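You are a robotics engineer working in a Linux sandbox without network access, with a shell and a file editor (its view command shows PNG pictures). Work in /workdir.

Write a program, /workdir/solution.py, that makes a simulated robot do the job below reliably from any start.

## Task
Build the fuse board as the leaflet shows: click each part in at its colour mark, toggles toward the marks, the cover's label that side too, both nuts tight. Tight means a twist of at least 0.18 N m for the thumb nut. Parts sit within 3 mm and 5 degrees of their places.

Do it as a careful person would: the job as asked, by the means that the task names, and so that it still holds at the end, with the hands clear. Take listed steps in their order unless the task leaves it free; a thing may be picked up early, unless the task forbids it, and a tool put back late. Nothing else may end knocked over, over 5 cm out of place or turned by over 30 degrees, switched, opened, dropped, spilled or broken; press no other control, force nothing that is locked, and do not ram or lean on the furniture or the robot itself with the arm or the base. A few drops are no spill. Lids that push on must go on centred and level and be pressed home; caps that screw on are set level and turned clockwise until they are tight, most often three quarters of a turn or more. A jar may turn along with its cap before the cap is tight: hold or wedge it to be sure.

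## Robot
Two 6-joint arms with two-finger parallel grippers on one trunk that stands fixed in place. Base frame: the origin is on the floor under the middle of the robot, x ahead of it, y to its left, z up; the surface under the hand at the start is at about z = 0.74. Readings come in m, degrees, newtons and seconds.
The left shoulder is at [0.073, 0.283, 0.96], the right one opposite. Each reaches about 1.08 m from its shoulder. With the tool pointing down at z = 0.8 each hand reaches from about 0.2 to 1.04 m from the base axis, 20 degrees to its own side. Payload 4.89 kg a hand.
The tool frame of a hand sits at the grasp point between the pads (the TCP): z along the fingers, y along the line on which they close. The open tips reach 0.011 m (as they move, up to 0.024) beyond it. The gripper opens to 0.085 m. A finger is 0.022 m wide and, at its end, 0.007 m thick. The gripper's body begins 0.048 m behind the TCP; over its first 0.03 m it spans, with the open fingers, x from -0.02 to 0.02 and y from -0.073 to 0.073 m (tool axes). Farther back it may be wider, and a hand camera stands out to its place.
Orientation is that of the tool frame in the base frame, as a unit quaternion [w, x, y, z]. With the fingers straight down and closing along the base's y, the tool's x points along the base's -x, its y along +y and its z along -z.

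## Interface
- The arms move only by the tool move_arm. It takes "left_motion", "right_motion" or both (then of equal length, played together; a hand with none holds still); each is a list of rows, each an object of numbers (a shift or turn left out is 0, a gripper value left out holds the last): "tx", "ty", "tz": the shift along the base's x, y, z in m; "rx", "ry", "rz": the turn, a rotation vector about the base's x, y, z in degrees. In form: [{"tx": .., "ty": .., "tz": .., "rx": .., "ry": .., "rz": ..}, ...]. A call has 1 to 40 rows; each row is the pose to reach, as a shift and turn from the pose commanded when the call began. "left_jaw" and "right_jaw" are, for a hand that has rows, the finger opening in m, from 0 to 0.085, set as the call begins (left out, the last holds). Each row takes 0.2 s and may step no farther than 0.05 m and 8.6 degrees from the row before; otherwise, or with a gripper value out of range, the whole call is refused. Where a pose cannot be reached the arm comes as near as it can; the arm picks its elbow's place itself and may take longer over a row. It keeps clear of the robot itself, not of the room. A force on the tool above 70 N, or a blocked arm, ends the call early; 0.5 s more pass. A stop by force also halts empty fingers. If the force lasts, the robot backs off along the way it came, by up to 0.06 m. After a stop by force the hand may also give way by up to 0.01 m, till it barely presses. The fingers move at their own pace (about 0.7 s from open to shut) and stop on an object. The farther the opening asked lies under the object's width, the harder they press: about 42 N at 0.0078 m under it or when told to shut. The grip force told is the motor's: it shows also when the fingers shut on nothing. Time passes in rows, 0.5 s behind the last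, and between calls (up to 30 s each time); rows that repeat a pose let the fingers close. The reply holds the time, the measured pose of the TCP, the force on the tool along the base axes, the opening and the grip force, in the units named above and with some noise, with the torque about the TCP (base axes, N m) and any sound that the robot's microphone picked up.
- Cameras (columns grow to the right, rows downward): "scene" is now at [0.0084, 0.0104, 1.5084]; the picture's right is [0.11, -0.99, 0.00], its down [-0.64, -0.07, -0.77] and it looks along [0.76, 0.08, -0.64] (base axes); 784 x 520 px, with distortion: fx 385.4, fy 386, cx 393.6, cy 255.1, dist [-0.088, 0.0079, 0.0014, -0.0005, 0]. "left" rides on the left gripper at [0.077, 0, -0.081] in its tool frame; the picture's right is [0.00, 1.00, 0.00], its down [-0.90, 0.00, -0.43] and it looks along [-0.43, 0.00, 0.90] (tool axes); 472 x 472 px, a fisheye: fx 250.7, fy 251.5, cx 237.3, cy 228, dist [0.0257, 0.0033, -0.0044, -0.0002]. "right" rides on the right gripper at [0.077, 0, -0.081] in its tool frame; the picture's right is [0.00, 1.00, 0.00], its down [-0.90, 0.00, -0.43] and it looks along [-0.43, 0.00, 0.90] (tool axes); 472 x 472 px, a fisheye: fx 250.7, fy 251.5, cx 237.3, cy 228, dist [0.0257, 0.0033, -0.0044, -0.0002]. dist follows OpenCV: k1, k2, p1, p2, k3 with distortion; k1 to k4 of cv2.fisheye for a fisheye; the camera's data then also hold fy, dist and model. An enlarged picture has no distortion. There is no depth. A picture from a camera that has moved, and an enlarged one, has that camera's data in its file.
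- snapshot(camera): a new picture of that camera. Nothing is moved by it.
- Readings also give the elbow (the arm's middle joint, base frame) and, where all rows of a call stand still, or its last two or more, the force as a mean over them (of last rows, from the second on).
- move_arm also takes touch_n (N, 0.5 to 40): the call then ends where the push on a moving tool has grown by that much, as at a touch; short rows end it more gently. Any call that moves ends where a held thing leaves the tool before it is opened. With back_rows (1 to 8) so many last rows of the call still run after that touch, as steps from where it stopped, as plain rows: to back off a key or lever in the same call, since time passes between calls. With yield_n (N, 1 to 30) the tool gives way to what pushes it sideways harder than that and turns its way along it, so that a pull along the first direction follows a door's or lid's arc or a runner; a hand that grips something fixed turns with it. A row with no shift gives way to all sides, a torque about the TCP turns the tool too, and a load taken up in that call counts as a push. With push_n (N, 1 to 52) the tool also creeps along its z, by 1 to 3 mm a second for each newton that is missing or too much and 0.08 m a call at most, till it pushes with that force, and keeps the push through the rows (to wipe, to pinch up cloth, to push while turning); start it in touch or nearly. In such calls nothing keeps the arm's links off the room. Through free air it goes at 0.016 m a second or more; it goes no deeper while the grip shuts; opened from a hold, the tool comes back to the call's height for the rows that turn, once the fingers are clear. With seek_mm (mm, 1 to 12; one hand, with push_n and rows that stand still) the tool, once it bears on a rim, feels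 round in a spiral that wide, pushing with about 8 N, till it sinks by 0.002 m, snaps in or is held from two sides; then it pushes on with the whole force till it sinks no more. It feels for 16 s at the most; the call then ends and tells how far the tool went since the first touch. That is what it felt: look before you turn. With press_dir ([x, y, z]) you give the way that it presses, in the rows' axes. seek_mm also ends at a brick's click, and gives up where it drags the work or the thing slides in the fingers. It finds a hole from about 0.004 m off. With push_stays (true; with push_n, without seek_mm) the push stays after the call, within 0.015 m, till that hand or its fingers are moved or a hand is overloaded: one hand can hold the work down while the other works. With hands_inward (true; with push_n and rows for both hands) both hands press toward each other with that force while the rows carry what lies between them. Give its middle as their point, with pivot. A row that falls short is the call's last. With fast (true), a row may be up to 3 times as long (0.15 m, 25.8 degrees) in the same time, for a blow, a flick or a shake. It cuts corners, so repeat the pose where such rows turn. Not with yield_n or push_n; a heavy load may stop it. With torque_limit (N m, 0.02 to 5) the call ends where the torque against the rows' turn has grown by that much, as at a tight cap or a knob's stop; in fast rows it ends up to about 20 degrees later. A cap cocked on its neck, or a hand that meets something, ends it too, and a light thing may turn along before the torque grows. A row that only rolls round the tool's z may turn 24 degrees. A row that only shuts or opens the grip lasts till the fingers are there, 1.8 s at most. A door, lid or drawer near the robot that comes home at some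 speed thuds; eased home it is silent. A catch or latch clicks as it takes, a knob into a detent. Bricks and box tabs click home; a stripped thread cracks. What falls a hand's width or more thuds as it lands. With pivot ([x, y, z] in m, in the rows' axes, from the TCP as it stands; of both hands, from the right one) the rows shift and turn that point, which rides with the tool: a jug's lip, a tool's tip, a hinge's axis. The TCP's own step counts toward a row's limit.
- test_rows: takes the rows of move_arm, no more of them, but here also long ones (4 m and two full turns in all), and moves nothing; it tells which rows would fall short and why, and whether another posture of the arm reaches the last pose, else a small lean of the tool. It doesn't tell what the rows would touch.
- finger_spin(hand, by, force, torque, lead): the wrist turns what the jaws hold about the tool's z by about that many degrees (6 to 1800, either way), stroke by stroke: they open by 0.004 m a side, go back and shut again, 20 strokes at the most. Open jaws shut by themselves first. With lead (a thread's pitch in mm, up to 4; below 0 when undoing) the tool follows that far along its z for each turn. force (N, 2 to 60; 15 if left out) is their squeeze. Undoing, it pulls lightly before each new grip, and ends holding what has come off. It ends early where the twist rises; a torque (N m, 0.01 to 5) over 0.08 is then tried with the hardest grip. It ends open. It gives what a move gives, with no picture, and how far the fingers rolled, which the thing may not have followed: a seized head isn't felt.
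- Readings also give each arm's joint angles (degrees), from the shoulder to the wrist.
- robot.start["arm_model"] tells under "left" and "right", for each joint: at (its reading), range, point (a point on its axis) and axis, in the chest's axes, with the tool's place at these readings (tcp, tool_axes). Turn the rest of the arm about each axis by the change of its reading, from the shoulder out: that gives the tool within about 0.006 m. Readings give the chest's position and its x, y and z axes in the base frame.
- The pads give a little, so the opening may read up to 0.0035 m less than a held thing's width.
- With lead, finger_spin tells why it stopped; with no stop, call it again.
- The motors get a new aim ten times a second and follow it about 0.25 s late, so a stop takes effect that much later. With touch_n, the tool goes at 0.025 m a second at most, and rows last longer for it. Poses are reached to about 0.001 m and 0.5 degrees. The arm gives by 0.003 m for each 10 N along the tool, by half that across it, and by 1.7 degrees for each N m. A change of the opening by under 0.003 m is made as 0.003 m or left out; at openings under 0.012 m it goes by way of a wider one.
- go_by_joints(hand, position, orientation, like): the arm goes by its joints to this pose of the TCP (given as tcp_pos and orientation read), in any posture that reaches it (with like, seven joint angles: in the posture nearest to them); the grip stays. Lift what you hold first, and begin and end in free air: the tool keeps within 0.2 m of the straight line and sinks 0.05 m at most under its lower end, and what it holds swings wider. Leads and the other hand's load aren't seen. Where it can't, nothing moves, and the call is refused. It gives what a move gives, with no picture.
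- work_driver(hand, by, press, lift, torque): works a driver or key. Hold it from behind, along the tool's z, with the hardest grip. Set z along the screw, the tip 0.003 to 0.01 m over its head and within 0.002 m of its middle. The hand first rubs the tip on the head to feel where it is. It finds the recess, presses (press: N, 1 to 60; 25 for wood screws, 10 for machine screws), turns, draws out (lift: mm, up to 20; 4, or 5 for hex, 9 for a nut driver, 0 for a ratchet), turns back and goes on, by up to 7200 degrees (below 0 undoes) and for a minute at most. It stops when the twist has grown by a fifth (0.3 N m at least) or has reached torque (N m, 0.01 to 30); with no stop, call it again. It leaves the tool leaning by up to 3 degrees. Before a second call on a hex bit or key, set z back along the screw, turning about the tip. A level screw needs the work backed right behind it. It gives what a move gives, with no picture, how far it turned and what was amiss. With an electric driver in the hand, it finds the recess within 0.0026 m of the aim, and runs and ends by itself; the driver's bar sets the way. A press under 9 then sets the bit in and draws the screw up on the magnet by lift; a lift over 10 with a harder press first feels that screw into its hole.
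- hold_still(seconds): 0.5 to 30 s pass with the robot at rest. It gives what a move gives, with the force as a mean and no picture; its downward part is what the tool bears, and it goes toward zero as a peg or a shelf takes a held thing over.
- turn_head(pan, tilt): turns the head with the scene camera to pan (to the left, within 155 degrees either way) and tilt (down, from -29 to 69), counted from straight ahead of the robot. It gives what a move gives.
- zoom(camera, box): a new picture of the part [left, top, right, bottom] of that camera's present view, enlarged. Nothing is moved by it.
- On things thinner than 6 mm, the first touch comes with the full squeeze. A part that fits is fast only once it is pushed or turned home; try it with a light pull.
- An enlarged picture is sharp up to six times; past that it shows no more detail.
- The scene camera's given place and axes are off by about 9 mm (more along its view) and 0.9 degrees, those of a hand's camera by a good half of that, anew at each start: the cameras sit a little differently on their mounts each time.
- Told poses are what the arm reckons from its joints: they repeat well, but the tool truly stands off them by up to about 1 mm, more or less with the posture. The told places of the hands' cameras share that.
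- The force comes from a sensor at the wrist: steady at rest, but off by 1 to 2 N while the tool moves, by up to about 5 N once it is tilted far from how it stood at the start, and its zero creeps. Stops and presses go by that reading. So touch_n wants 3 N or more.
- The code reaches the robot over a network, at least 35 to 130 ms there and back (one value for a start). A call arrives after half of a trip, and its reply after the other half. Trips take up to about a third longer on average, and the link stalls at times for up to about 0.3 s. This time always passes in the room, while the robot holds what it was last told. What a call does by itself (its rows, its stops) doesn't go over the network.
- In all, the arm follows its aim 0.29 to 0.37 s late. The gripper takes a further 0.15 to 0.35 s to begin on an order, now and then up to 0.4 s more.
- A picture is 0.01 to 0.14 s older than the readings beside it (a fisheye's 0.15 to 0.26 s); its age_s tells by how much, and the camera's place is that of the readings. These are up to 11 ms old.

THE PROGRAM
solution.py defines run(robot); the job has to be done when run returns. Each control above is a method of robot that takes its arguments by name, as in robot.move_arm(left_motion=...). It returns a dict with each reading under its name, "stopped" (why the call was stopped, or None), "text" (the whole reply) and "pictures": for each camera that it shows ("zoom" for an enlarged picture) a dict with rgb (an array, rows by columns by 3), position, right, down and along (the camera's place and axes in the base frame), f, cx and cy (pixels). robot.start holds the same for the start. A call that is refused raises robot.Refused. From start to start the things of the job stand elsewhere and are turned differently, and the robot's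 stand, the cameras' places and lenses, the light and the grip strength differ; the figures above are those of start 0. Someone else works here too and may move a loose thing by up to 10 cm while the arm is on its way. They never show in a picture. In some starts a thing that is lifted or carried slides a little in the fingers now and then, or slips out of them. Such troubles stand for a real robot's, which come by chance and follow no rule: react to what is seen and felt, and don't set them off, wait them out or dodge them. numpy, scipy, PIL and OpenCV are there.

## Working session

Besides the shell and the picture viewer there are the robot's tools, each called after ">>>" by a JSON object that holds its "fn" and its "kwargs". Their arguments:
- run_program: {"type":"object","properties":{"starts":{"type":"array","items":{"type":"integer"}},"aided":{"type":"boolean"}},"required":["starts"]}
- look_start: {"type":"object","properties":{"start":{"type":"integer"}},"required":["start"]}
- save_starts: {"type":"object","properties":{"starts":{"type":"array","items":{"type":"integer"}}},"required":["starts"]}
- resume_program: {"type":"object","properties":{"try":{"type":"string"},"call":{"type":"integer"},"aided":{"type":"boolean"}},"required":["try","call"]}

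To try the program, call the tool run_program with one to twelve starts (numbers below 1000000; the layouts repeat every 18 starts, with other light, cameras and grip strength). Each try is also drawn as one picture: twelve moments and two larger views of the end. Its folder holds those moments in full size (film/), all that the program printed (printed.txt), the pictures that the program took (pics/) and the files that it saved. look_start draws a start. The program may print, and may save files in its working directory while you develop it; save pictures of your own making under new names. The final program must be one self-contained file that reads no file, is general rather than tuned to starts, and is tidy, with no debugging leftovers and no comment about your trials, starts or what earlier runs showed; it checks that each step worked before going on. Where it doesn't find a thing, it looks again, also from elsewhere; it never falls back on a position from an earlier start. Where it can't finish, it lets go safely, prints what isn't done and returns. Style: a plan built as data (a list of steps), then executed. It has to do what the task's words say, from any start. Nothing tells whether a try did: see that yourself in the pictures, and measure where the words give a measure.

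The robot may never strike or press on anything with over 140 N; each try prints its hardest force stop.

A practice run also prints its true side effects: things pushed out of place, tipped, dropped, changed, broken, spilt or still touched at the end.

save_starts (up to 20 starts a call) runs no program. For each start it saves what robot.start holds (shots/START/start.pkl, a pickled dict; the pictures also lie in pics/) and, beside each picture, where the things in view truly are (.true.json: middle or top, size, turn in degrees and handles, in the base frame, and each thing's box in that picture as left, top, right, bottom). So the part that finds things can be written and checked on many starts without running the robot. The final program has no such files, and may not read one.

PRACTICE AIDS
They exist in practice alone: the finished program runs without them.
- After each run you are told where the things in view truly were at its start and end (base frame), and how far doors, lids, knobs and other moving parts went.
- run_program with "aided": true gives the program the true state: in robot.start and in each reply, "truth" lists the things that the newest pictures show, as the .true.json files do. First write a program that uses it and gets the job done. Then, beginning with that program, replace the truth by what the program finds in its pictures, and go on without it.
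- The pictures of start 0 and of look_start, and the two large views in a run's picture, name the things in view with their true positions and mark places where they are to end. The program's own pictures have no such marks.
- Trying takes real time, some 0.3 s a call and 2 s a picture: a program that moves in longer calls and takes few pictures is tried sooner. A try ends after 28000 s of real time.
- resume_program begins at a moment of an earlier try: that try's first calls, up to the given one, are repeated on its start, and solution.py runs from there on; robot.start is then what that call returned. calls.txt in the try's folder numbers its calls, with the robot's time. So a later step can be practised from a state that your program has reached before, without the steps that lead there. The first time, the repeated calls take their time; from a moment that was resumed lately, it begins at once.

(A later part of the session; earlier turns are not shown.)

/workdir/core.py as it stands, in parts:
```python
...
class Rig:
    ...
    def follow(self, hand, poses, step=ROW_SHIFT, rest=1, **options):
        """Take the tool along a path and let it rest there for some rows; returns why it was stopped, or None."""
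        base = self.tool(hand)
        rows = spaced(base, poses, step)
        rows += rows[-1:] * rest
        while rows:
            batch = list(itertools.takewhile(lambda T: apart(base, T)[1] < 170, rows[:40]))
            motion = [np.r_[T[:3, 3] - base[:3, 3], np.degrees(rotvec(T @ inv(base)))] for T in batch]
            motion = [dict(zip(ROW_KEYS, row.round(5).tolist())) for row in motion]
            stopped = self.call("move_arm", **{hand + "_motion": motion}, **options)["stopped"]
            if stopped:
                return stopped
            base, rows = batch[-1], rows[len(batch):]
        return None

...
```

```bash
cd /workdir && cat runs/010_start0/printed.txt | grep -v '^ *$' | sed -e 's/move_arm //' -e 's/ M\[[^]]*\]//' -e 's/ r[0-9]* / /' | cut -c1-150 | grep -v -e '^  #.*{} .*[0-9]  $' -e jaw | head -100; grep -A28 'CKPT.*above main' runs/010_start0/printed.txt | grep '#' | sed -e 's/move_arm //' -e 's/ r[0-9]* / /' | cut -c1-150
```

```text
trip sw [ 1 -1  0][1 0 0]; yellow  [ 1 -2 -1][1 0 0]; yellow  [ 0  0 -1][1 0 0]; green b [0 0 0][1 0 0]; black b [ 2 -1  0][1 0 0]; neutral [ 0 -1 -1]
CKPT 109 learnt
PLAN main switch 1.3s left cost7.7 w45 lean 25->25 tcp[12.4  0.  60.2] from [0.907 0.017] to [0.638 0.463] up[1 0 0]
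   fit examine #111 d[-1.09 -0.08  2.48 -0.35  0.19  0.02] sup0.95 n231 col[0.94 1.  ] f317
   fit examine #111 d[ 1.09  0.07  2.48  0.35 -0.2   0.02] sup0.92 n231 col[0.94 1.  ] f317
  #112 t100.2 left n3 {'touch_n': 5} p[ 0.9393 -0.0324  0.7903] F[ 0.3  0.5 -0.3] o0.0563  
  #113 t101.9 left n2 {'touch_n': 5} p[ 0.9393 -0.0323  0.7689] F[0.5 0.5 0. ] o0.0563  
   fit sight_load #115 d[ 0.49  1.27 -0.29  0.21 -0.12 -0.5 ] sup0.82 n224 col[0.74 1.  ] f244
   fit sight_load #119 d[ 0.22  0.1   2.22  0.39 -0.28 -0.56] sup0.89 n219 col[0.77 1.  ] f247
  #120 t116.4 left n3 {'touch_n': 5} p[0.5979 0.5038 0.7735] F[-0.3  0.1 -0.7] o0.0449  
  #121 t118.2 left n6 {'touch_n': 3} p[0.5978 0.5048 0.7698] F[ 0.5 -0.1 -0.9] o0.0449  
PLAN main switch 0.3s left cost3.8 w45 lean 50->40 tcp[ 7.3  0.  68.5] from [0.638 0.463] to [0.613 0.487] up[0 0 1]
   fit examine #125 d[-0.22 -0.41  0.01 -2.67  0.06  0.03] sup0.87 n173 col[0.98 1.  ] f572
   fit examine #125 d[ 0.24  0.41 -0.    2.66 -0.06  0.03] sup0.82 n172 col[0.92 1.  ] f572
  #126 t127.9 left n3 {'touch_n': 5} p[0.5901 0.5118 0.7846] F[ 1.1  0.8 -0.3] o0.0563  
  #127 t129.6 left n2 {'touch_n': 5} p[0.5904 0.5117 0.7645] F[ 1.1  0.8 -0.4] o0.0563  
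   fit sight_load #129 d[-0.03 -0.42 -0.13 -0.    0.21 -0.09] sup0.85 n203 col[0.92 0.99] f419
   fit sight_load #132 d[ 2.08 -0.81 -1.86 -0.05  0.09 -0.01] sup0.96 n202 col[0.81 1.  ] f419
  #133 t141.8 left n3 {'touch_n': 5} p[0.6072 0.4869 0.8137] F[ 1.5  1.2 -2. ] o0.0451  
  #134 t143.6 left n6 {'touch_n': 3} p[0.6077 0.4871 0.8099] F[2.2 2.1 0.4] o0.0451  
PLAN main switch 0.0s left cost0.4 w45 lean 0->0 tcp[ 0.  0. 67.] from [0.613 0.487] to [0.77  0.122] up[0 0 1] F
   fit examine #138 d[-0.67 -0.36 -0.07 -0.05  0.04 -0.01] sup0.89 n296 col[0.92 1.  ] f433
   fit examine #138 d[ 0.67  0.35 -0.01  0.02 -0.1   0.03] sup0.75 n295 col[0.6 1. ] f433
  #139 t150.1 left n2 {'touch_n': 5} p[0.6137 0.4875 0.8263] F[-0.1  0.6  0.6] o0.0563  
  #140 t151.8 left n2 {'touch_n': 5} p[0.6134 0.4876 0.8069] F[0.  0.1 0.5] o0.0563  
   fit sight_load #142 d[-0.06 -0.36 -0.25  0.07  0.27  0.17] sup0.85 n265 col[0.82 0.9 ] f421
   fit sight_load #145 d[-1.74 -1.29 -0.05  0.12  0.13  0.07] sup0.77 n262 col[0.76 0.88] f421
  #146 t163.6 left n3 {'touch_n': 5} p[0.7703 0.121  0.824 ] F[ 0.   0.7 -1.4] o0.0449  
   fit sight_load #147 d[ 0.13 -0.35 -0.42 -0.    0.17  0.11] sup0.76 n262 col[0.78 0.88] f425
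   fit probe #149 d[-0.08  0.15 -0.02  0.02 -0.02  0.01] sup0.99 n309 col[0.84 0.51] f274
CKPT 150 above main switch
     h 6.0 part [-0.16  0.22  6.43  0.07  0.24  0.39]
     h 4.0 part [-0.06  0.52  5.13  0.07  0.24  0.39]
     h 2.0 part [-0.06  0.52  4.73  0.07  0.24  0.39]
     h 0.0 part [0.23 0.21 4.23 0.07 0.24 0.39]
     h -2.0 part [ 0.03  0.32  3.63 -0.01  0.16  0.39]
     h -4.0 part [ 0.14  0.32  2.73 -0.01  0.32  0.39]
     h -6.0 part [ 0.14  0.32  1.33 -0.01  0.32  0.39]
  #158 t174.9 left n3 {} p[0.7703 0.1205 0.8165] F[-3.6  2.4 16.1] o0.0449  {'heard': 'snap'}
     h -8.0 part [0.22 0.42 0.62 0.07 0.08 0.39]
   fit sight_load #165 d[ 0.11 -0.33 -0.85  0.01  0.18  0.07] sup0.76 n263 col[0.75 0.88] f425
[{'name': 'main switch', 'centre': [0.77, 0.122, 0.784], 'size': [0.036, 0.08, 0.07], 'yaw': -89.0, 'tilt': 1, 'foot_top_z': [0.749, 0.82]}]
PLAN trip switch 3.6s right cost6.3 w45 lean 0->0 tcp[ 7.1  0.  57.3] from [ 0.867 -0.439] to [ 0.886 -0.315] up[1 0 0]
   fit examine #171 d[-0.06 -0.39  0.01 -0.04 -0.04  0.02] sup0.77 n294 col[0.85 1.  ] f509
   fit examine #171 d[ 0.07  0.37 -0.01 -0.02  0.01  0.02] sup0.65 n294 col[0.77 1.  ] f509
  #172 t199.9 right n3 {'touch_n': 5} p[ 0.8972 -0.3918  0.7847] F[-0.7 -0.4  0.1] o0.0563  
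  #173 t201.6 right n2 {'touch_n': 5} p[ 0.8978 -0.3909  0.7651] F[-0.1  0.1  0.1] o0.0563  
   fit sight_load #175 d[-1.74  0.3  -0.57 -0.06  0.8   0.04] sup0.50 n154 col[0.61 0.6 ] f389
   fit sight_load #178 d[-1.99  0.27 -1.26  0.09  1.16  0.1 ] sup0.70 n154 col[0.8 0.6] f392
  #179 t212.0 right n3 {'touch_n': 5} p[ 0.8462 -0.2739  0.7694] F[ 0.  -0.1 -1.9] o0.0449  
  #180 t213.8 right n6 {'touch_n': 3} p[ 0.8464 -0.2738  0.7657] F[-0.2 -0.3 -1.1] o0.0449  
PLAN trip switch 0.3s right cost3.7 w45 lean 50->40 tcp[ 7.3  0.  68.5] from [ 0.886 -0.315] to [ 0.862 -0.29 ] up[0 0 1]
   fit examine #185 d[-0.25  0.62 -1.64 -0.03  0.16  0.03] sup0.90 n160 col[0.95 1.  ] f554
   fit examine #185 d[ 0.3  -0.62 -1.68  0.03 -0.16  0.03] sup0.86 n160 col[0.92 1.  ] f554
  #186 t227.0 right n3 {'touch_n': 5} p[ 0.839  -0.2671  0.7853] F[1.  0.6 2.3] o0.0563  
  #187 t228.7 right n2 {'touch_n': 5} p[ 0.8399 -0.2668  0.7652] F[1.2 0.5 2.4] o0.0563  
   fit sight_load #189 d[ 0.08  0.38 -1.01 -0.02  0.42  0.  ] sup0.90 n196 col[0.92 1.  ] f408
   fit sight_load #192 d[-0.6   0.3  -0.21 -0.14  0.63 -0.03] sup0.95 n195 col[0.81 0.99] f409
  #193 t240.9 right n3 {'touch_n': 5} p[ 0.8532 -0.2899  0.8122] F[ 0.8  0.4 -2.3] o0.0451  
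  #194 t243.5 right n7 {'touch_n': 3} p[ 0.8542 -0.2899  0.808 ] F[0.9 0.7 0.7] o0.0451 stopped in row 7 (right hand): the force on the tool changed b
PLAN trip switch 0.0s right cost0.3 w45 lean 0->0 tcp[ 0.  0. 67.] from [ 0.862 -0.29 ] to [0.77  0.086] up[0 0 1] F
   fit examine #198 d[ 0.33  0.23  0.08 -0.12  0.16  0.02] sup0.87 n295 col[0.82 1.  ] f424
   fit examine #198 d[-0.32 -0.25  0.09  0.07 -0.2   0.04] sup0.73 n296 col[0.51 1.  ] f424
  #199 t250.2 right n2 {'touch_n': 5} p[ 0.8615 -0.2905  0.8263] F[-0.1 -0.2  0. ] o0.0563  
  #200 t251.8 right n2 {'touch_n': 5} p[ 0.8608 -0.2907  0.8075] F[-0.3 -0.3  0. ] o0.0563  
   fit sight_load #202 d[-0.31  0.18 -0.6  -0.36  0.14  0.09] sup0.83 n264 col[0.68 0.9 ] f409
   fit sight_load #205 d[ 1.03  0.33 -0.48 -0.22 -0.06  0.  ] sup0.74 n265 col[0.53 0.91] f413
  #206 t262.2 right n3 {'touch_n': 5} p[0.7712 0.0865 0.8241] F[-0.3  0.  -1.3] o0.0449  
   fit sight_load #207 d[-0.17  0.26 -0.65 -0.17  0.15  0.02] sup0.77 n265 col[0.49 0.91] f410
   fit probe #211 d[ 0.16 -0.25 -0.52  0.    0.12 -0.02] sup1.00 n319 col[0.84 0.6 ] f427
CKPT 212 above trip switch
     h 6.0 part [ 0.26  0.09  6.78  0.06 -0.   -0.11]
     h 4.0 part [ 0.36 -0.    6.28 -0.03 -0.08 -0.11]
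     h 2.0 part [ 0.26 -0.    5.58 -0.03 -0.08 -0.11]
     h 0.0 part [ 0.26 -0.    5.18 -0.03 -0.08 -0.11]
     h -2.0 part [ 0.16 -0.1   5.08 -0.03 -0.08 -0.11]
     h -4.0 part [-0.04 -0.01  4.78  0.06 -0.   -0.11]
     h -6.0 part [ 0.16 -0.2   4.28 -0.03 -0.08 -0.11]
     h -8.0 part [ 0.06 -0.1   3.98 -0.03 -0.08  0.05]
     h -10.0 part [ 0.06 -0.1   3.58 -0.03 -0.08  0.05]
     h -12.0 part [ 0.16  0.1   2.78 -0.03 -0.08  0.05]
  #223 t277.4 right n3 {} p[0.7707 0.0864 0.8166] F[-3.9 -2.3 24. ] o0.0449  {'heard': 'snap'}
     h -14.0 part [-0.14 -0.09  0.68 -0.19 -0.08  0.05]
   fit sight_load #233 d[-0.05  0.57 -0.25 -0.01 -0.13  0.15] sup0.74 n265 col[0.48 0.91] f410
[{'name': 'trip switch', 'centre': [0.77, 0.086, 0.784], 'size': [0.036, 0.08, 0.07], 'yaw': -90.0, 'tilt': 0, 'foot_top_z': [0.749, 0.819]}]
CKPT 236 
  #151 t166.2 left n3 {} p[0.7701 0.1207 0.8223] F[ 0.8  0.3 -0.3] M[-0.04  0.01  0.  ] o0.0449  
  #152 t167.4 left n3 {} p[0.7704 0.1206 0.821 ] F[0.2 0.3 2.3] M[-0.04  0.03 -0.01] o0.0449  
  #153 t168.7 left n3 {} p[0.7704 0.1206 0.8206] F[-0.5  0.5  4.7] M[-0.05  0.04  0.01] o0.0449  
  #154 t169.9 left n3 {} p[0.7701 0.1203 0.8201] F[-1.1  0.7  7.6] M[-0.03  0.09 -0.02] o0.0449  
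  #155 t171.2 left n3 {} p[0.7703 0.1206 0.8195] F[-1.6  0.8  9.9] M[0.03 0.13 0.  ] o0.0449  
  #156 t172.4 left n3 {} p[0.7703 0.1203 0.8186] F[-2.3  1.  12.9] M[0.03 0.19 0.01] o0.0449  
  #157 t173.7 left n3 {} p[0.7703 0.1203 0.8172] F[-2.9  1.2 14.4] M[-0.01  0.17  0.  ] o0.0449  
  #158 t174.9 left n3 {} p[0.7703 0.1205 0.8165] F[-3.6  2.4 16.1] M[-0.08  0.18 -0.02] o0.0449  {'heard': 'snap'}
  #159 t176.2 left n3 {} p[0.7702 0.1206 0.8165] F[-3.5  1.8 11.7] M[-0.14 -0.21  0.04] o0.0449  
  #160 t177.4 left n3 {} p[0.7701 0.1206 0.8165] F[-0.7  1.7  9.7] M[-0.26  0.59 -0.03] o0.0449  
  #161 t178.7 left n3 {} p[0.7701 0.1206 0.8165] F[-1.4  1.   5.3] M[-0.17 -0.14 -0.01] o0.0449  
  #162 t180.0 left n3 {} p[0.7702 0.1205 0.8165] F[0.  0.5 2.3] M[-0.12  0.43 -0.03] o0.0449  
  #163 t181.2 left n3 {} p[0.7701 0.1205 0.8165] F[-0.2  0.  -5.5] M[-0.1  -0.09  0.21] o0.0449  
  #164 t182.5 left n3 {} p[0.7703 0.1205 0.8166] F[-2.4  0.8  1.3] M[-0.07  0.02 -0.06] o0.0449  
   fit sight_load #165 d[ 0.11 -0.33 -0.85  0.01  0.18  0.07] sup0.76 n263 col[0.75 0.88] f425
  #166 t184.0 left n1 {'left_jaw': 0.0559} p[0.7703 0.1205 0.8166] F[-0.2  0.3  0.5] M[-0.06 -0.03 -0.01] o0.0563  
  #167 t185.1 left n2 {} p[0.7702 0.1208 0.8534] F[-0.4  0.3 -0.2] M[-0.05 -0.06 -0.03] o0.0563  
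  #169 t192.0 left n13 {} p[0.4496 0.3598 1.27  ] F[ 0.   0.4 -0.2] M[-0.07  0.   -0.01] o0.0563  
```

```bash
cd /workdir && ls -la . src && wc -l src/* dev.py solution.py && cat build.py && cat src/10_geom.py src/20_shape.py src/25_parts.py
```

```text
.:
total 196
drwxr-xr-x  9 agent agent  4096 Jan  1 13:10 .
drwxr-xr-x 22 root  root   4096 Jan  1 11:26 ..
drwxr-xr-x  2 agent agent  4096 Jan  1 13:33 __pycache__
-rw-r--r--  1 agent agent   268 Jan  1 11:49 build.py
-rw-r--r--  1 agent agent 73827 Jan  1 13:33 core.py
-rw-r--r--  1 agent agent  1433 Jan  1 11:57 dbg.py
-rw-r--r--  1 agent agent  4467 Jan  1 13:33 dev.py
-rw-r--r--  1 agent agent   364 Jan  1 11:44 m1.pkl
-rw-r--r--  1 agent agent  2749 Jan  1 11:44 m1.py
-rw-r--r--  1 agent agent  1569 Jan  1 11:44 m2.py
-rw-r--r--  1 agent agent   665 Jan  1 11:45 m3.py
-rw-r--r--  1 agent agent  3476 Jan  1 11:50 m4.py
-rw-r--r--  1 agent agent  1861 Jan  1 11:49 m5.py
-rw-r--r--  1 agent agent   992 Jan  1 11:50 m6.py
-rw-r--r--  1 agent agent  1243 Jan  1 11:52 m7.py
-rw-r--r--  1 agent agent  3521 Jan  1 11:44 meas.py
-rw-r--r--  1 agent agent   647 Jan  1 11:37 mosaic.py
drwxr-xr-x  2 agent agent  4096 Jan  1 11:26 pics
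drwxr-xr-x 20 agent agent  4096 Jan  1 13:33 runs
drwxr-xr-x 20 agent agent  4096 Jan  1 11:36 shots
-rw-r--r--  1 agent agent  1977 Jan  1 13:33 solution.py
drwxr-xr-x  2 agent agent  4096 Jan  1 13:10 src
drwxr-xr-x  3 agent agent  4096 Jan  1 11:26 start0
-rw-r--r--  1 agent agent  1062 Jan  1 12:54 t1.py
-rw-r--r--  1 agent agent   372 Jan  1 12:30 t2.py
-rw-r--r--  1 agent agent   673 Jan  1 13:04 t3.py
-rw-r--r--  1 agent agent  1204 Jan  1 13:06 t4.py
-rw-r--r--  1 agent agent  1081 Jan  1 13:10 t5.py
drwxr-xr-x  2 agent agent  4096 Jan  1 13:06 v
-rw-r--r--  1 agent agent  3177 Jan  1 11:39 xlib.py

src:
total 104
drwxr-xr-x 2 agent agent  4096 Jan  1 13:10 .
drwxr-xr-x 9 agent agent  4096 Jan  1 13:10 ..
-rw-r--r-- 1 agent agent  5631 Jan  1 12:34 10_geom.py
-rw-r--r-- 1 agent agent  4663 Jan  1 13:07 20_shape.py
-rw-r--r-- 1 agent agent  5691 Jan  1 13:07 25_parts.py
-rw-r--r-- 1 agent agent 15997 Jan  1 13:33 30_vision.py
-rw-r--r-- 1 agent agent  4256 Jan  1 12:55 40_arm.py
-rw-r--r-- 1 agent agent  6844 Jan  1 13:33 45_rig.py
-rw-r--r-- 1 agent agent  8186 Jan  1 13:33 50_survey.py
-rw-r--r-- 1 agent agent  8351 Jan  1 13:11 60_grips.py
-rw-r--r-- 1 agent agent  9434 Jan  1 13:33 70_bench.py
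-rw-r--r-- 1 agent agent  4774 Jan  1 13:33 80_job.py
  161 src/10_geom.py
   86 src/20_shape.py
  113 src/25_parts.py
  324 src/30_vision.py
   82 src/40_arm.py
  140 src/45_rig.py
  168 src/50_survey.py
  149 src/60_grips.py
  187 src/70_bench.py
  100 src/80_job.py
   80 dev.py
   38 solution.py
 1628 total
import glob,sys
src=''.join(open(f).read() for f in sorted(glob.glob('/workdir/src/[0-9]*.py')))
open('/workdir/core.py','w').write(src)
if len(sys.argv)>1:
    open('/workdir/solution.py','w').write(src+''.join('\n\n'+open(f).read() for f in sys.argv[1:] if f!='-'))
import copy
import functools
import itertools
from collections import namedtuple

import cv2
import numpy as np
from scipy.optimize import least_squares
from scipy.spatial.transform import Rotation

MM = 0.001
X, Y, Z = np.eye(3)
HANDS = ("right", "left")


class Setback(Exception):
    """A move did not work out; the step is begun again from a fresh look."""


class GiveUp(Exception):
    """The job cannot be carried on."""


# ---------------------------------------------------------------- poses (4 x 4 matrices, metres)

def pose(position=(0, 0, 0), axes=None):
    T = np.eye(4)
    T[:3, 3] = position
    if axes is not None:
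        T[:3, :3] = axes
    return T


def shift(x=0.0, y=0.0, z=0.0):
    return pose((x, y, z))


def turn(axis, degrees):
    return pose(axes=cv2.Rodrigues(np.radians(degrees) * np.asarray(axis, float))[0])


def twist(v):
    """The pose for a shift v[:3] and a rotation vector v[3:]."""
    return pose(v[:3], cv2.Rodrigues(np.array(v[3:], float))[0])


def inv(T):
    return pose(-T[:3, 3] @ T[:3, :3], T[:3, :3].T)


def apply(T, points):
    return np.asarray(points) @ T[:3, :3].T + T[:3, 3]


def rotvec(T):
    return Rotation.from_matrix(T[:3, :3]).as_rotvec()


def apart(A, B):
    """Distance (m) and angle (degrees) between two poses."""
    return np.linalg.norm(A[:3, 3] - B[:3, 3]), np.degrees(np.linalg.norm(rotvec(inv(A) @ B)))


def between(A, B, share):
    """The pose that share of the straight way from A to B."""
    axes = twist(np.r_[0, 0, 0, share * rotvec(B @ inv(A))])[:3, :3] @ A[:3, :3]
    return pose(A[:3, 3] + share * (B[:3, 3] - A[:3, 3]), axes)


def raised(T, height):
    return shift(z=height) @ T


def heading(v):
    return np.degrees(np.arctan2(v[1], v[0]))


def unit(v):
    return v / np.maximum(np.linalg.norm(v, axis=-1, keepdims=True), 1e-12)


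def dots(a, b):
    return np.einsum("...i,...i->...", a, b)


# ---------------------------------------------------------------- sets of boxes

class Boxes:
    """Boxes by their centres (n, 3), axes (n, 3, 3) and half sizes (n, 3)."""

    def __init__(self, centre, axes, half):
        self.centre, self.axes, self.half = centre, axes, half

    @staticmethod
    def from_mm(spans):
        """From rows of x0, x1, y0, y1, z0, z1 in millimetres."""
        s = np.array([row[:6] for row in spans], float).reshape(-1, 3, 2) * MM
        return Boxes(s.mean(2), np.tile(np.eye(3), (len(s), 1, 1)), abs(s[..., 1] - s[..., 0]) / 2)

    @staticmethod
    def join(sets):
        sets = [Boxes.from_mm([])] + list(sets)
        return Boxes(*(np.concatenate([getattr(s, k) for s in sets]) for k in ("centre", "axes", "half")))

    def __len__(self):
        return len(self.centre)

    def __getitem__(self, which):
        return Boxes(self.centre[which], self.axes[which], self.half[which])

    def at(self, T):
        return Boxes(apply(T, self.centre), T[:3, :3] @ self.axes, self.half)

    def grown(self, by):
        return Boxes(self.centre, self.axes, self.half + by)

    def corners(self):
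        signs = np.array(list(itertools.product((-1, 1), repeat=3)))
        return (self.centre[:, None] + (signs * self.half[:, None]) @ self.axes.transpose(0, 2, 1)).reshape(-1, 3)

    def lowest(self):
        return (self.centre[:, 2] - dots(abs(self.axes[:, 2]), self.half)).min()

    def distances(self, points):
        """(boxes, points): how far each point lies outside each box."""
        local = (points[None] - self.centre[:, None]) @ self.axes
        return np.linalg.norm(np.maximum(abs(local) - self.half[:, None], 0), axis=2)

    def entries(self, eye, rays):
        """(boxes, rays): at which multiple of each ray from the eye it enters each box, or inf."""
        start = np.einsum("nij,ni->nj", self.axes, eye - self.centre)[:, :, None]
        rate = 1 / (self.axes.transpose(0, 2, 1) @ rays.T + 1e-15)
        middle, reach = -start * rate, self.half[:, :, None] * abs(rate)
        near, far = (middle - reach).max(1), (middle + reach).min(1)
        return np.where((near < far) & (near > 0), near, np.inf)

    def gaps(self, other, offsets=np.zeros((1, 3)), rise=0.0, most=0.01):
        """For each offset of this set, swept upward by `rise`: how far it stays from the other set.

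        This is a lower bound (by separating axes), and at most `most`.
        """
        centre, offsets = self.centre + offsets.mean(0) + Z * rise / 2, offsets - offsets.mean(0)
        slack = most + np.linalg.norm(offsets, axis=1).max()
        j, i = np.nonzero(other.distances(centre) < np.linalg.norm(self.half, axis=1) + rise / 2 + slack)
        a, b = self.axes[i].transpose(0, 2, 1), other.axes[j].transpose(0, 2, 1)
        ways = np.concatenate([a, b, np.cross(a[:, :, None], b[:, None]).reshape(-1, 9, 3)], 1)
        ways = unit(np.concatenate([ways, np.cross(ways[:, :6], Z)], 1) + 1e-9 * Z)
        reach = (dots(abs(ways @ self.axes[i]), self.half[i, None]) + abs(ways[..., 2]) * rise / 2
                 + dots(abs(ways @ other.axes[j]), other.half[j, None]))
        along = dots(ways, (centre[i] - other.centre[j])[:, None])
        near = (abs(along) - reach).max(1) < slack
        gaps = abs(along[near, :, None] + ways[near] @ offsets.T) - reach[near, :, None]
        return gaps.max(1).min(0, initial=most)

    def clears(self, other, rise=0.0):
        return self.gaps(other, rise=rise, most=MM)[0] > 0

    def hull(self):
        """One box, along the frame's axes, round them all."""
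        low, high = self.corners().min(0), self.corners().max(0)
        return Boxes((low + high)[None] / 2, np.eye(3)[None], (high - low)[None] / 2)


# ---------------------------------------------------------------- shapes

COLOURS = TABLE, WHITE, BLACK, RED, ORANGE, YELLOW, GREEN, BLUE, GREY, HIDDEN, BRASS = range(11)

# How well a colour that is seen (column) bears out the colour that is expected (row).
LIKENESS = np.full((len(COLOURS), len(COLOURS)), -0.6, np.float32)
LIKENESS[:, TABLE] = -1
LIKENESS[:, BLACK] = -0.2
LIKENESS[np.diag_indices(len(COLOURS))] = 1
LIKENESS[GREY, [WHITE, BLACK]] = 0.7
LIKENESS[[WHITE, BLACK], GREY] = 0.7
LIKENESS[[RED, ORANGE, ORANGE, YELLOW], [ORANGE, RED, YELLOW, ORANGE]] = 0.1
LIKENESS[BRASS, [YELLOW, ORANGE, WHITE, GREY, BLACK]] = 1, 1, 0.5, 0.4, 0.3
LIKENESS[:, HIDDEN] = 0

# Points along the edges of a shape. `faces` holds the normals of the two faces that meet there and
# `depths` how far these faces reach. At a `flat` edge the colour changes on the first face, and the
# second normal points away from `colour`.
Edges = namedtuple("Edges", "point way faces depths flat colour")


class Shape:
    """A thing made of coloured boxes, with rectangles and circles on its level faces (all in mm).

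    boxes: x0, x1, y0, y1, z0, z1, colour; prints: x0, x1, y0, y1, z, colour;
    circles: x, y, z, radius, facing (+1 up, -1 down), colour. Of the boxes, only the first `sharp`
    have edges that are worth looking for.
    """

    def __init__(self, boxes, prints=(), circles=(), sharp=None, rounding=0.6, spacing=2.5):
        self.solid = Boxes.from_mm(boxes)
        films = [(*p[:4], p[4], p[4] + 0.05, p[5]) for p in prints]
        self.painted = Boxes.from_mm(list(boxes) + films)
        self.colours = np.array([b[6] for b in list(boxes) + films])
        self.rounding, self.spacing = rounding * MM, spacing * MM
        self.hull = self.solid.hull()
        self.middle = self.hull.centre[0]
        self.radius = np.linalg.norm(self.solid.corners() - self.middle, axis=1).max()
        rows = [row for k in range(len(boxes))[:sharp] for row in self._box_edges(k)]
        rows += [row for p in prints for row in self._print_edges(*p)]
        rows += [row for c in circles for row in self._circle_edges(*c)]
        self.edges = Edges(*(np.array(column) for column in zip(*rows)))

    def _along(self, half):
        count = int(np.clip(round(2 * half / self.spacing), 2, 24))
        return (2 * (np.arange(count) + 0.5) / count - 1) * (half - min(0.8 * MM, 0.3 * half))

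    def _colour_at(self, point):
        inside = np.nonzero(self.solid.distances(point[None])[:, 0] == 0)[0]
        return self.colours[inside[0]] if len(inside) else None

    def _box_edges(self, k):
        centre, half, colour = self.solid.centre[k], self.solid.half[k], self.colours[k]
        for a, b, c in ((0, 1, 2), (1, 2, 0), (2, 0, 1)):
            for sign_b, sign_c in itertools.product((-1, 1), repeat=2):
                way, n, m = np.eye(3)[a], sign_b * np.eye(3)[b], sign_c * np.eye(3)[c]
                for t in self._along(half[a]):
                    point = centre + t * way + half[b] * n + half[c] * m
                    over_n, over_m = (self._colour_at(point + 0.3 * MM * d) for d in (n - m, m - n))
                    if over_n is None and over_m is None:
                        yield point, way, (n, m), (2 * half[c], 2 * half[b]), False, colour
                    elif over_n is None and over_m != colour:
                        yield point, way, (n, m), (2 * half[c], 0), True, colour
                    elif over_m is None and over_n != colour:
                        yield point, way, (m, n), (2 * half[b], 0), True, colour

    def _print_edges(self, x0, x1, y0, y1, z, colour):
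        centre, half = np.array([x0 + x1, y0 + y1, 2 * z]) * MM / 2, np.array([x1 - x0, y1 - y0]) * MM / 2
        for (a, b), sign in itertools.product(((0, 1), (1, 0)), (-1, 1)):
            way, out = np.eye(3)[a], sign * np.eye(3)[b]
            for t in self._along(half[a]):
                yield centre + t * way + half[b] * out, way, (Z, out), (2 * half[b], 0), True, colour

    @staticmethod
    def _circle_edges(x, y, z, radius, facing, colour):
        for angle in np.linspace(0, 2 * np.pi, 24, endpoint=False):
            out = np.array([np.cos(angle), np.sin(angle), 0])
            yield ((np.array([x, y, z]) + radius * out) * MM, np.cross(Z, out), (facing * Z, out),
                   (radius * MM, 0), True, colour)

    def colours_seen(self, T, eye, rays):
        """The colour that each ray from the eye meets on the thing at T (or -1), and at which multiple."""
        entries = self.painted.at(T).entries(eye, rays)
        return np.where(np.isfinite(entries.min(0)), self.colours[entries.argmin(0)], -1), entries.min(0)


# ---------------------------------------------------------------- the board and its parts
# Board frame: origin on the table under the rail's middle, x along the rail, the marks toward -y, z up.
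# A part's frame has its origin under its middle, and the board's axes once it is in place.

FLOOR, RAIL_TOP, NOTCH, POCKET_Y, STUD_X, POST_TOP, STUD_TOP, COVER_TOP = 4, 14, 5, 63, 127, 55, 70, 43
POCKET_MARKS = [(-76, BLUE), (0, BLUE), (76, GREEN)]
RAIL_MARKS = [(-72, 34, RED), (-36, 34, BLUE), (-9, 16, YELLOW), (9, 16, BLACK), (27, 16, BLACK),
              (45, 16, YELLOW), (63, 16, GREEN), (81, 16, GREEN)]
STOP_MARKS = (-95.2, 95.2)


def board_shape():
    rim = [(-145, 145, y, y + 3, FLOOR, 13.7, WHITE) for y in (-85, 82)]
    rim += [(x, x + 3, -82, 82, FLOOR, 13.7, WHITE) for x in (-145, 142)]
    plate = [(-145, 145, -85, 85, 0, FLOOR, WHITE)]
    rail = [(-108, 108, -17.4, 17.4, FLOOR, RAIL_TOP, GREY)]
    holder = [(-110, 110, POCKET_Y + y, POCKET_Y + y + 4.4, FLOOR, 10.5, GREY) for y in (-12, 7.6)]
    holder += [(x0, x1, POCKET_Y - 7.6, POCKET_Y + 7.6, FLOOR, 10.5, GREY)
               for x0, x1 in ((-110, -104.6), (-47.4, -28.6), (28.6, 47.4), (104.6, 110))]
    posts = [(x - r, x + r, -r, r, z0, z1, WHITE) for x in (-STUD_X, STUD_X)
             for r, z0, z1 in ((7, FLOOR, POST_TOP), (3, POST_TOP, STUD_TOP))]
    marks = [(x - w / 2, x + w / 2, -58, -44, FLOOR, colour) for x, w, colour in RAIL_MARKS]
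    marks += [(x - 4, x + 4, -42, -28, FLOOR, ORANGE) for x in STOP_MARKS]
    marks += [(x - 20, x + 20, POCKET_Y - 5, POCKET_Y + 5, FLOOR, colour) for x, colour in POCKET_MARKS]
    slots = [(x - 6, x + 6, -2.6, 2.6, RAIL_TOP, GREY) for x in range(-90, 91, 20)]
    return Shape(rim + plate + rail + holder + posts, marks + slots, sharp=4, rounding=0.3, spacing=4)


def rail_part(width, length, height, colour):
    w, n = width / 2, length / 2
    return [(-w, w, -n, n, NOTCH, height, colour),
            (-w, w, -n, -17.9, 0, NOTCH, colour), (-w, w, 17.9, n, 0, NOTCH, colour)]


def breaker_shape(width, colour):
    w = width / 2
    nose = (-w, w, -22.45, 22.45, 43.6, 62, colour)
    toggle = (3 - w, w - 3, -14.8, -7.2, 62, 69.7, GREY if colour == BLACK else BLACK)
    return Shape(rail_part(width, 80, 43.6, WHITE) + [nose, toggle], [(1 - w, w - 1, 6, 20, 62, WHITE)])


def bar_shape(colour):
    return Shape([(-28, 28, -7, 7, 0, 20, colour), (-25, 25, -4.5, 4.5, 20, 26.8, BRASS)], spacing=2)


def cover_shape():
    plate = [(-145, 145, y0, y1, 0, COVER_TOP, WHITE) for y0, y1 in ((-85, -23), (23, 85))]
    plate += [(x0, x1, -23, 23, 0, COVER_TOP, WHITE) for x0, x1 in ((-145, -90.5), (90.5, 145))]
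    ribs = [(-88, 88, y, y + 6.5, COVER_TOP, 58, GREY) for y in (-36.75, 30.25)]
    holes = [(x, 0, COVER_TOP, 4, 1, BLACK) for x in (-STUD_X, STUD_X)]
    return Shape(plate + ribs, [(-92, 92, -66, -48, COVER_TOP, YELLOW)], holes, rounding=0.4, spacing=5)


def nut_shape():
    body = [(-a, a, -b, b, 0, 16, BLACK) for a, b in ((12, 4), (4, 12), (9, 9))]
    circles = [(0, 0, z, r, facing, colour) for z, facing in ((16, 1), (0, -1))
               for r, colour in ((12.5, BLACK), (5, BRASS), (3.3, BLACK))]
    return Shape(body, circles=circles, sharp=0)


BOARD = board_shape()


class Kind:
    """A kind of part: its shape, its telling colour, the ways it can lie (by what points up) and its grip zones.

    A zone is an axis and a box (mm) whose two faces across that axis can be gripped.
    `alike` are turns that leave the part the same; `nearly` means that half a turn is easily mistaken for none.
    """

    def __init__(self, name, shape, colour, ups, zones, alike=(0,), nearly=False):
        self.name, self.shape, self.colour, self.zones = name, shape, colour, zones
        self.alike = [turn(Z, angle) for angle in alike]
        self.readings = [turn(Z, angle) for angle in ((0, 180) if nearly else (0,))]
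        self.rests = [self._rest(np.array(up)) for up in ups]

    def _rest(self, up):
        T = turn(X, 90 - 90 * up[2]) if up[2] else turn(np.cross(up, Z), 90)
        return shift(*-apply(T, self.shape.middle)[:2], -self.shape.solid.at(T).lowest()) @ T


def breaker_kind(name, width, colour):
    w = width / 2
    zones = [(Y, (-w, w, -22.45, 22.45, 43.6, 62)), (X, (-w, w, -25, 25, NOTCH, 43.6)),
             (Z, (-w, w, -6, 17.9, NOTCH, 62))]
    return Kind(name, breaker_shape(width, colour), colour, [Z, X, -X, Y, -Y], zones, nearly=True)


def bar_kind(name, colour):
    zones = [(X, (-28, 28, -7, 7, 0, 20)), (Y, (-20, 20, -7, 7, 0, 20)), (Z, (-20, 20, -4.5, 4.5, 0, 26.8))]
    return Kind(name, bar_shape(colour), colour, [Z, Y, X, -Z], zones, (0, 180))


def end_stop_kind():
    zones = [(Y, (-4.7, 4.7, -25, 25, 0, 30.9)), (X, (-4.7, 4.7, -20, 20, NOTCH, 30.9)),
             (Z, (-4.7, 4.7, -17.9, 17.9, NOTCH, 30.9))]
    return Kind("end stop", Shape(rail_part(9.4, 50, 30.9, ORANGE), spacing=2), ORANGE, [Z, X, Y, -Z], zones, (0, 180))


MAIN_SWITCH = breaker_kind("main switch", 35.4, RED)
TRIP_SWITCH = breaker_kind("trip switch", 35.4, BLUE)
YELLOW_BREAKER = breaker_kind("yellow breaker", 17.4, YELLOW)
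BLACK_BREAKER = breaker_kind("black breaker", 17.4, BLACK)
GREEN_BREAKER = breaker_kind("green breaker", 17.4, GREEN)
NEUTRAL_BAR = bar_kind("neutral bar", BLUE)
EARTH_BAR = bar_kind("earth bar", GREEN)
END_STOP = end_stop_kind()
COVER = Kind("cover", cover_shape(), YELLOW, [Z], [(Y, (-14, 14, -36.75, 36.75, COVER_TOP, 58))])
NUT = Kind("thumb nut", nut_shape(), BLACK, [Z, X], [(Y, (-6, 6, -12.5, 12.5, 0, 16))], range(0, 360, 30))
KINDS = [COVER, MAIN_SWITCH, TRIP_SWITCH, YELLOW_BREAKER, GREEN_BREAKER, BLACK_BREAKER, NEUTRAL_BAR, EARTH_BAR,
         END_STOP, NUT]
```

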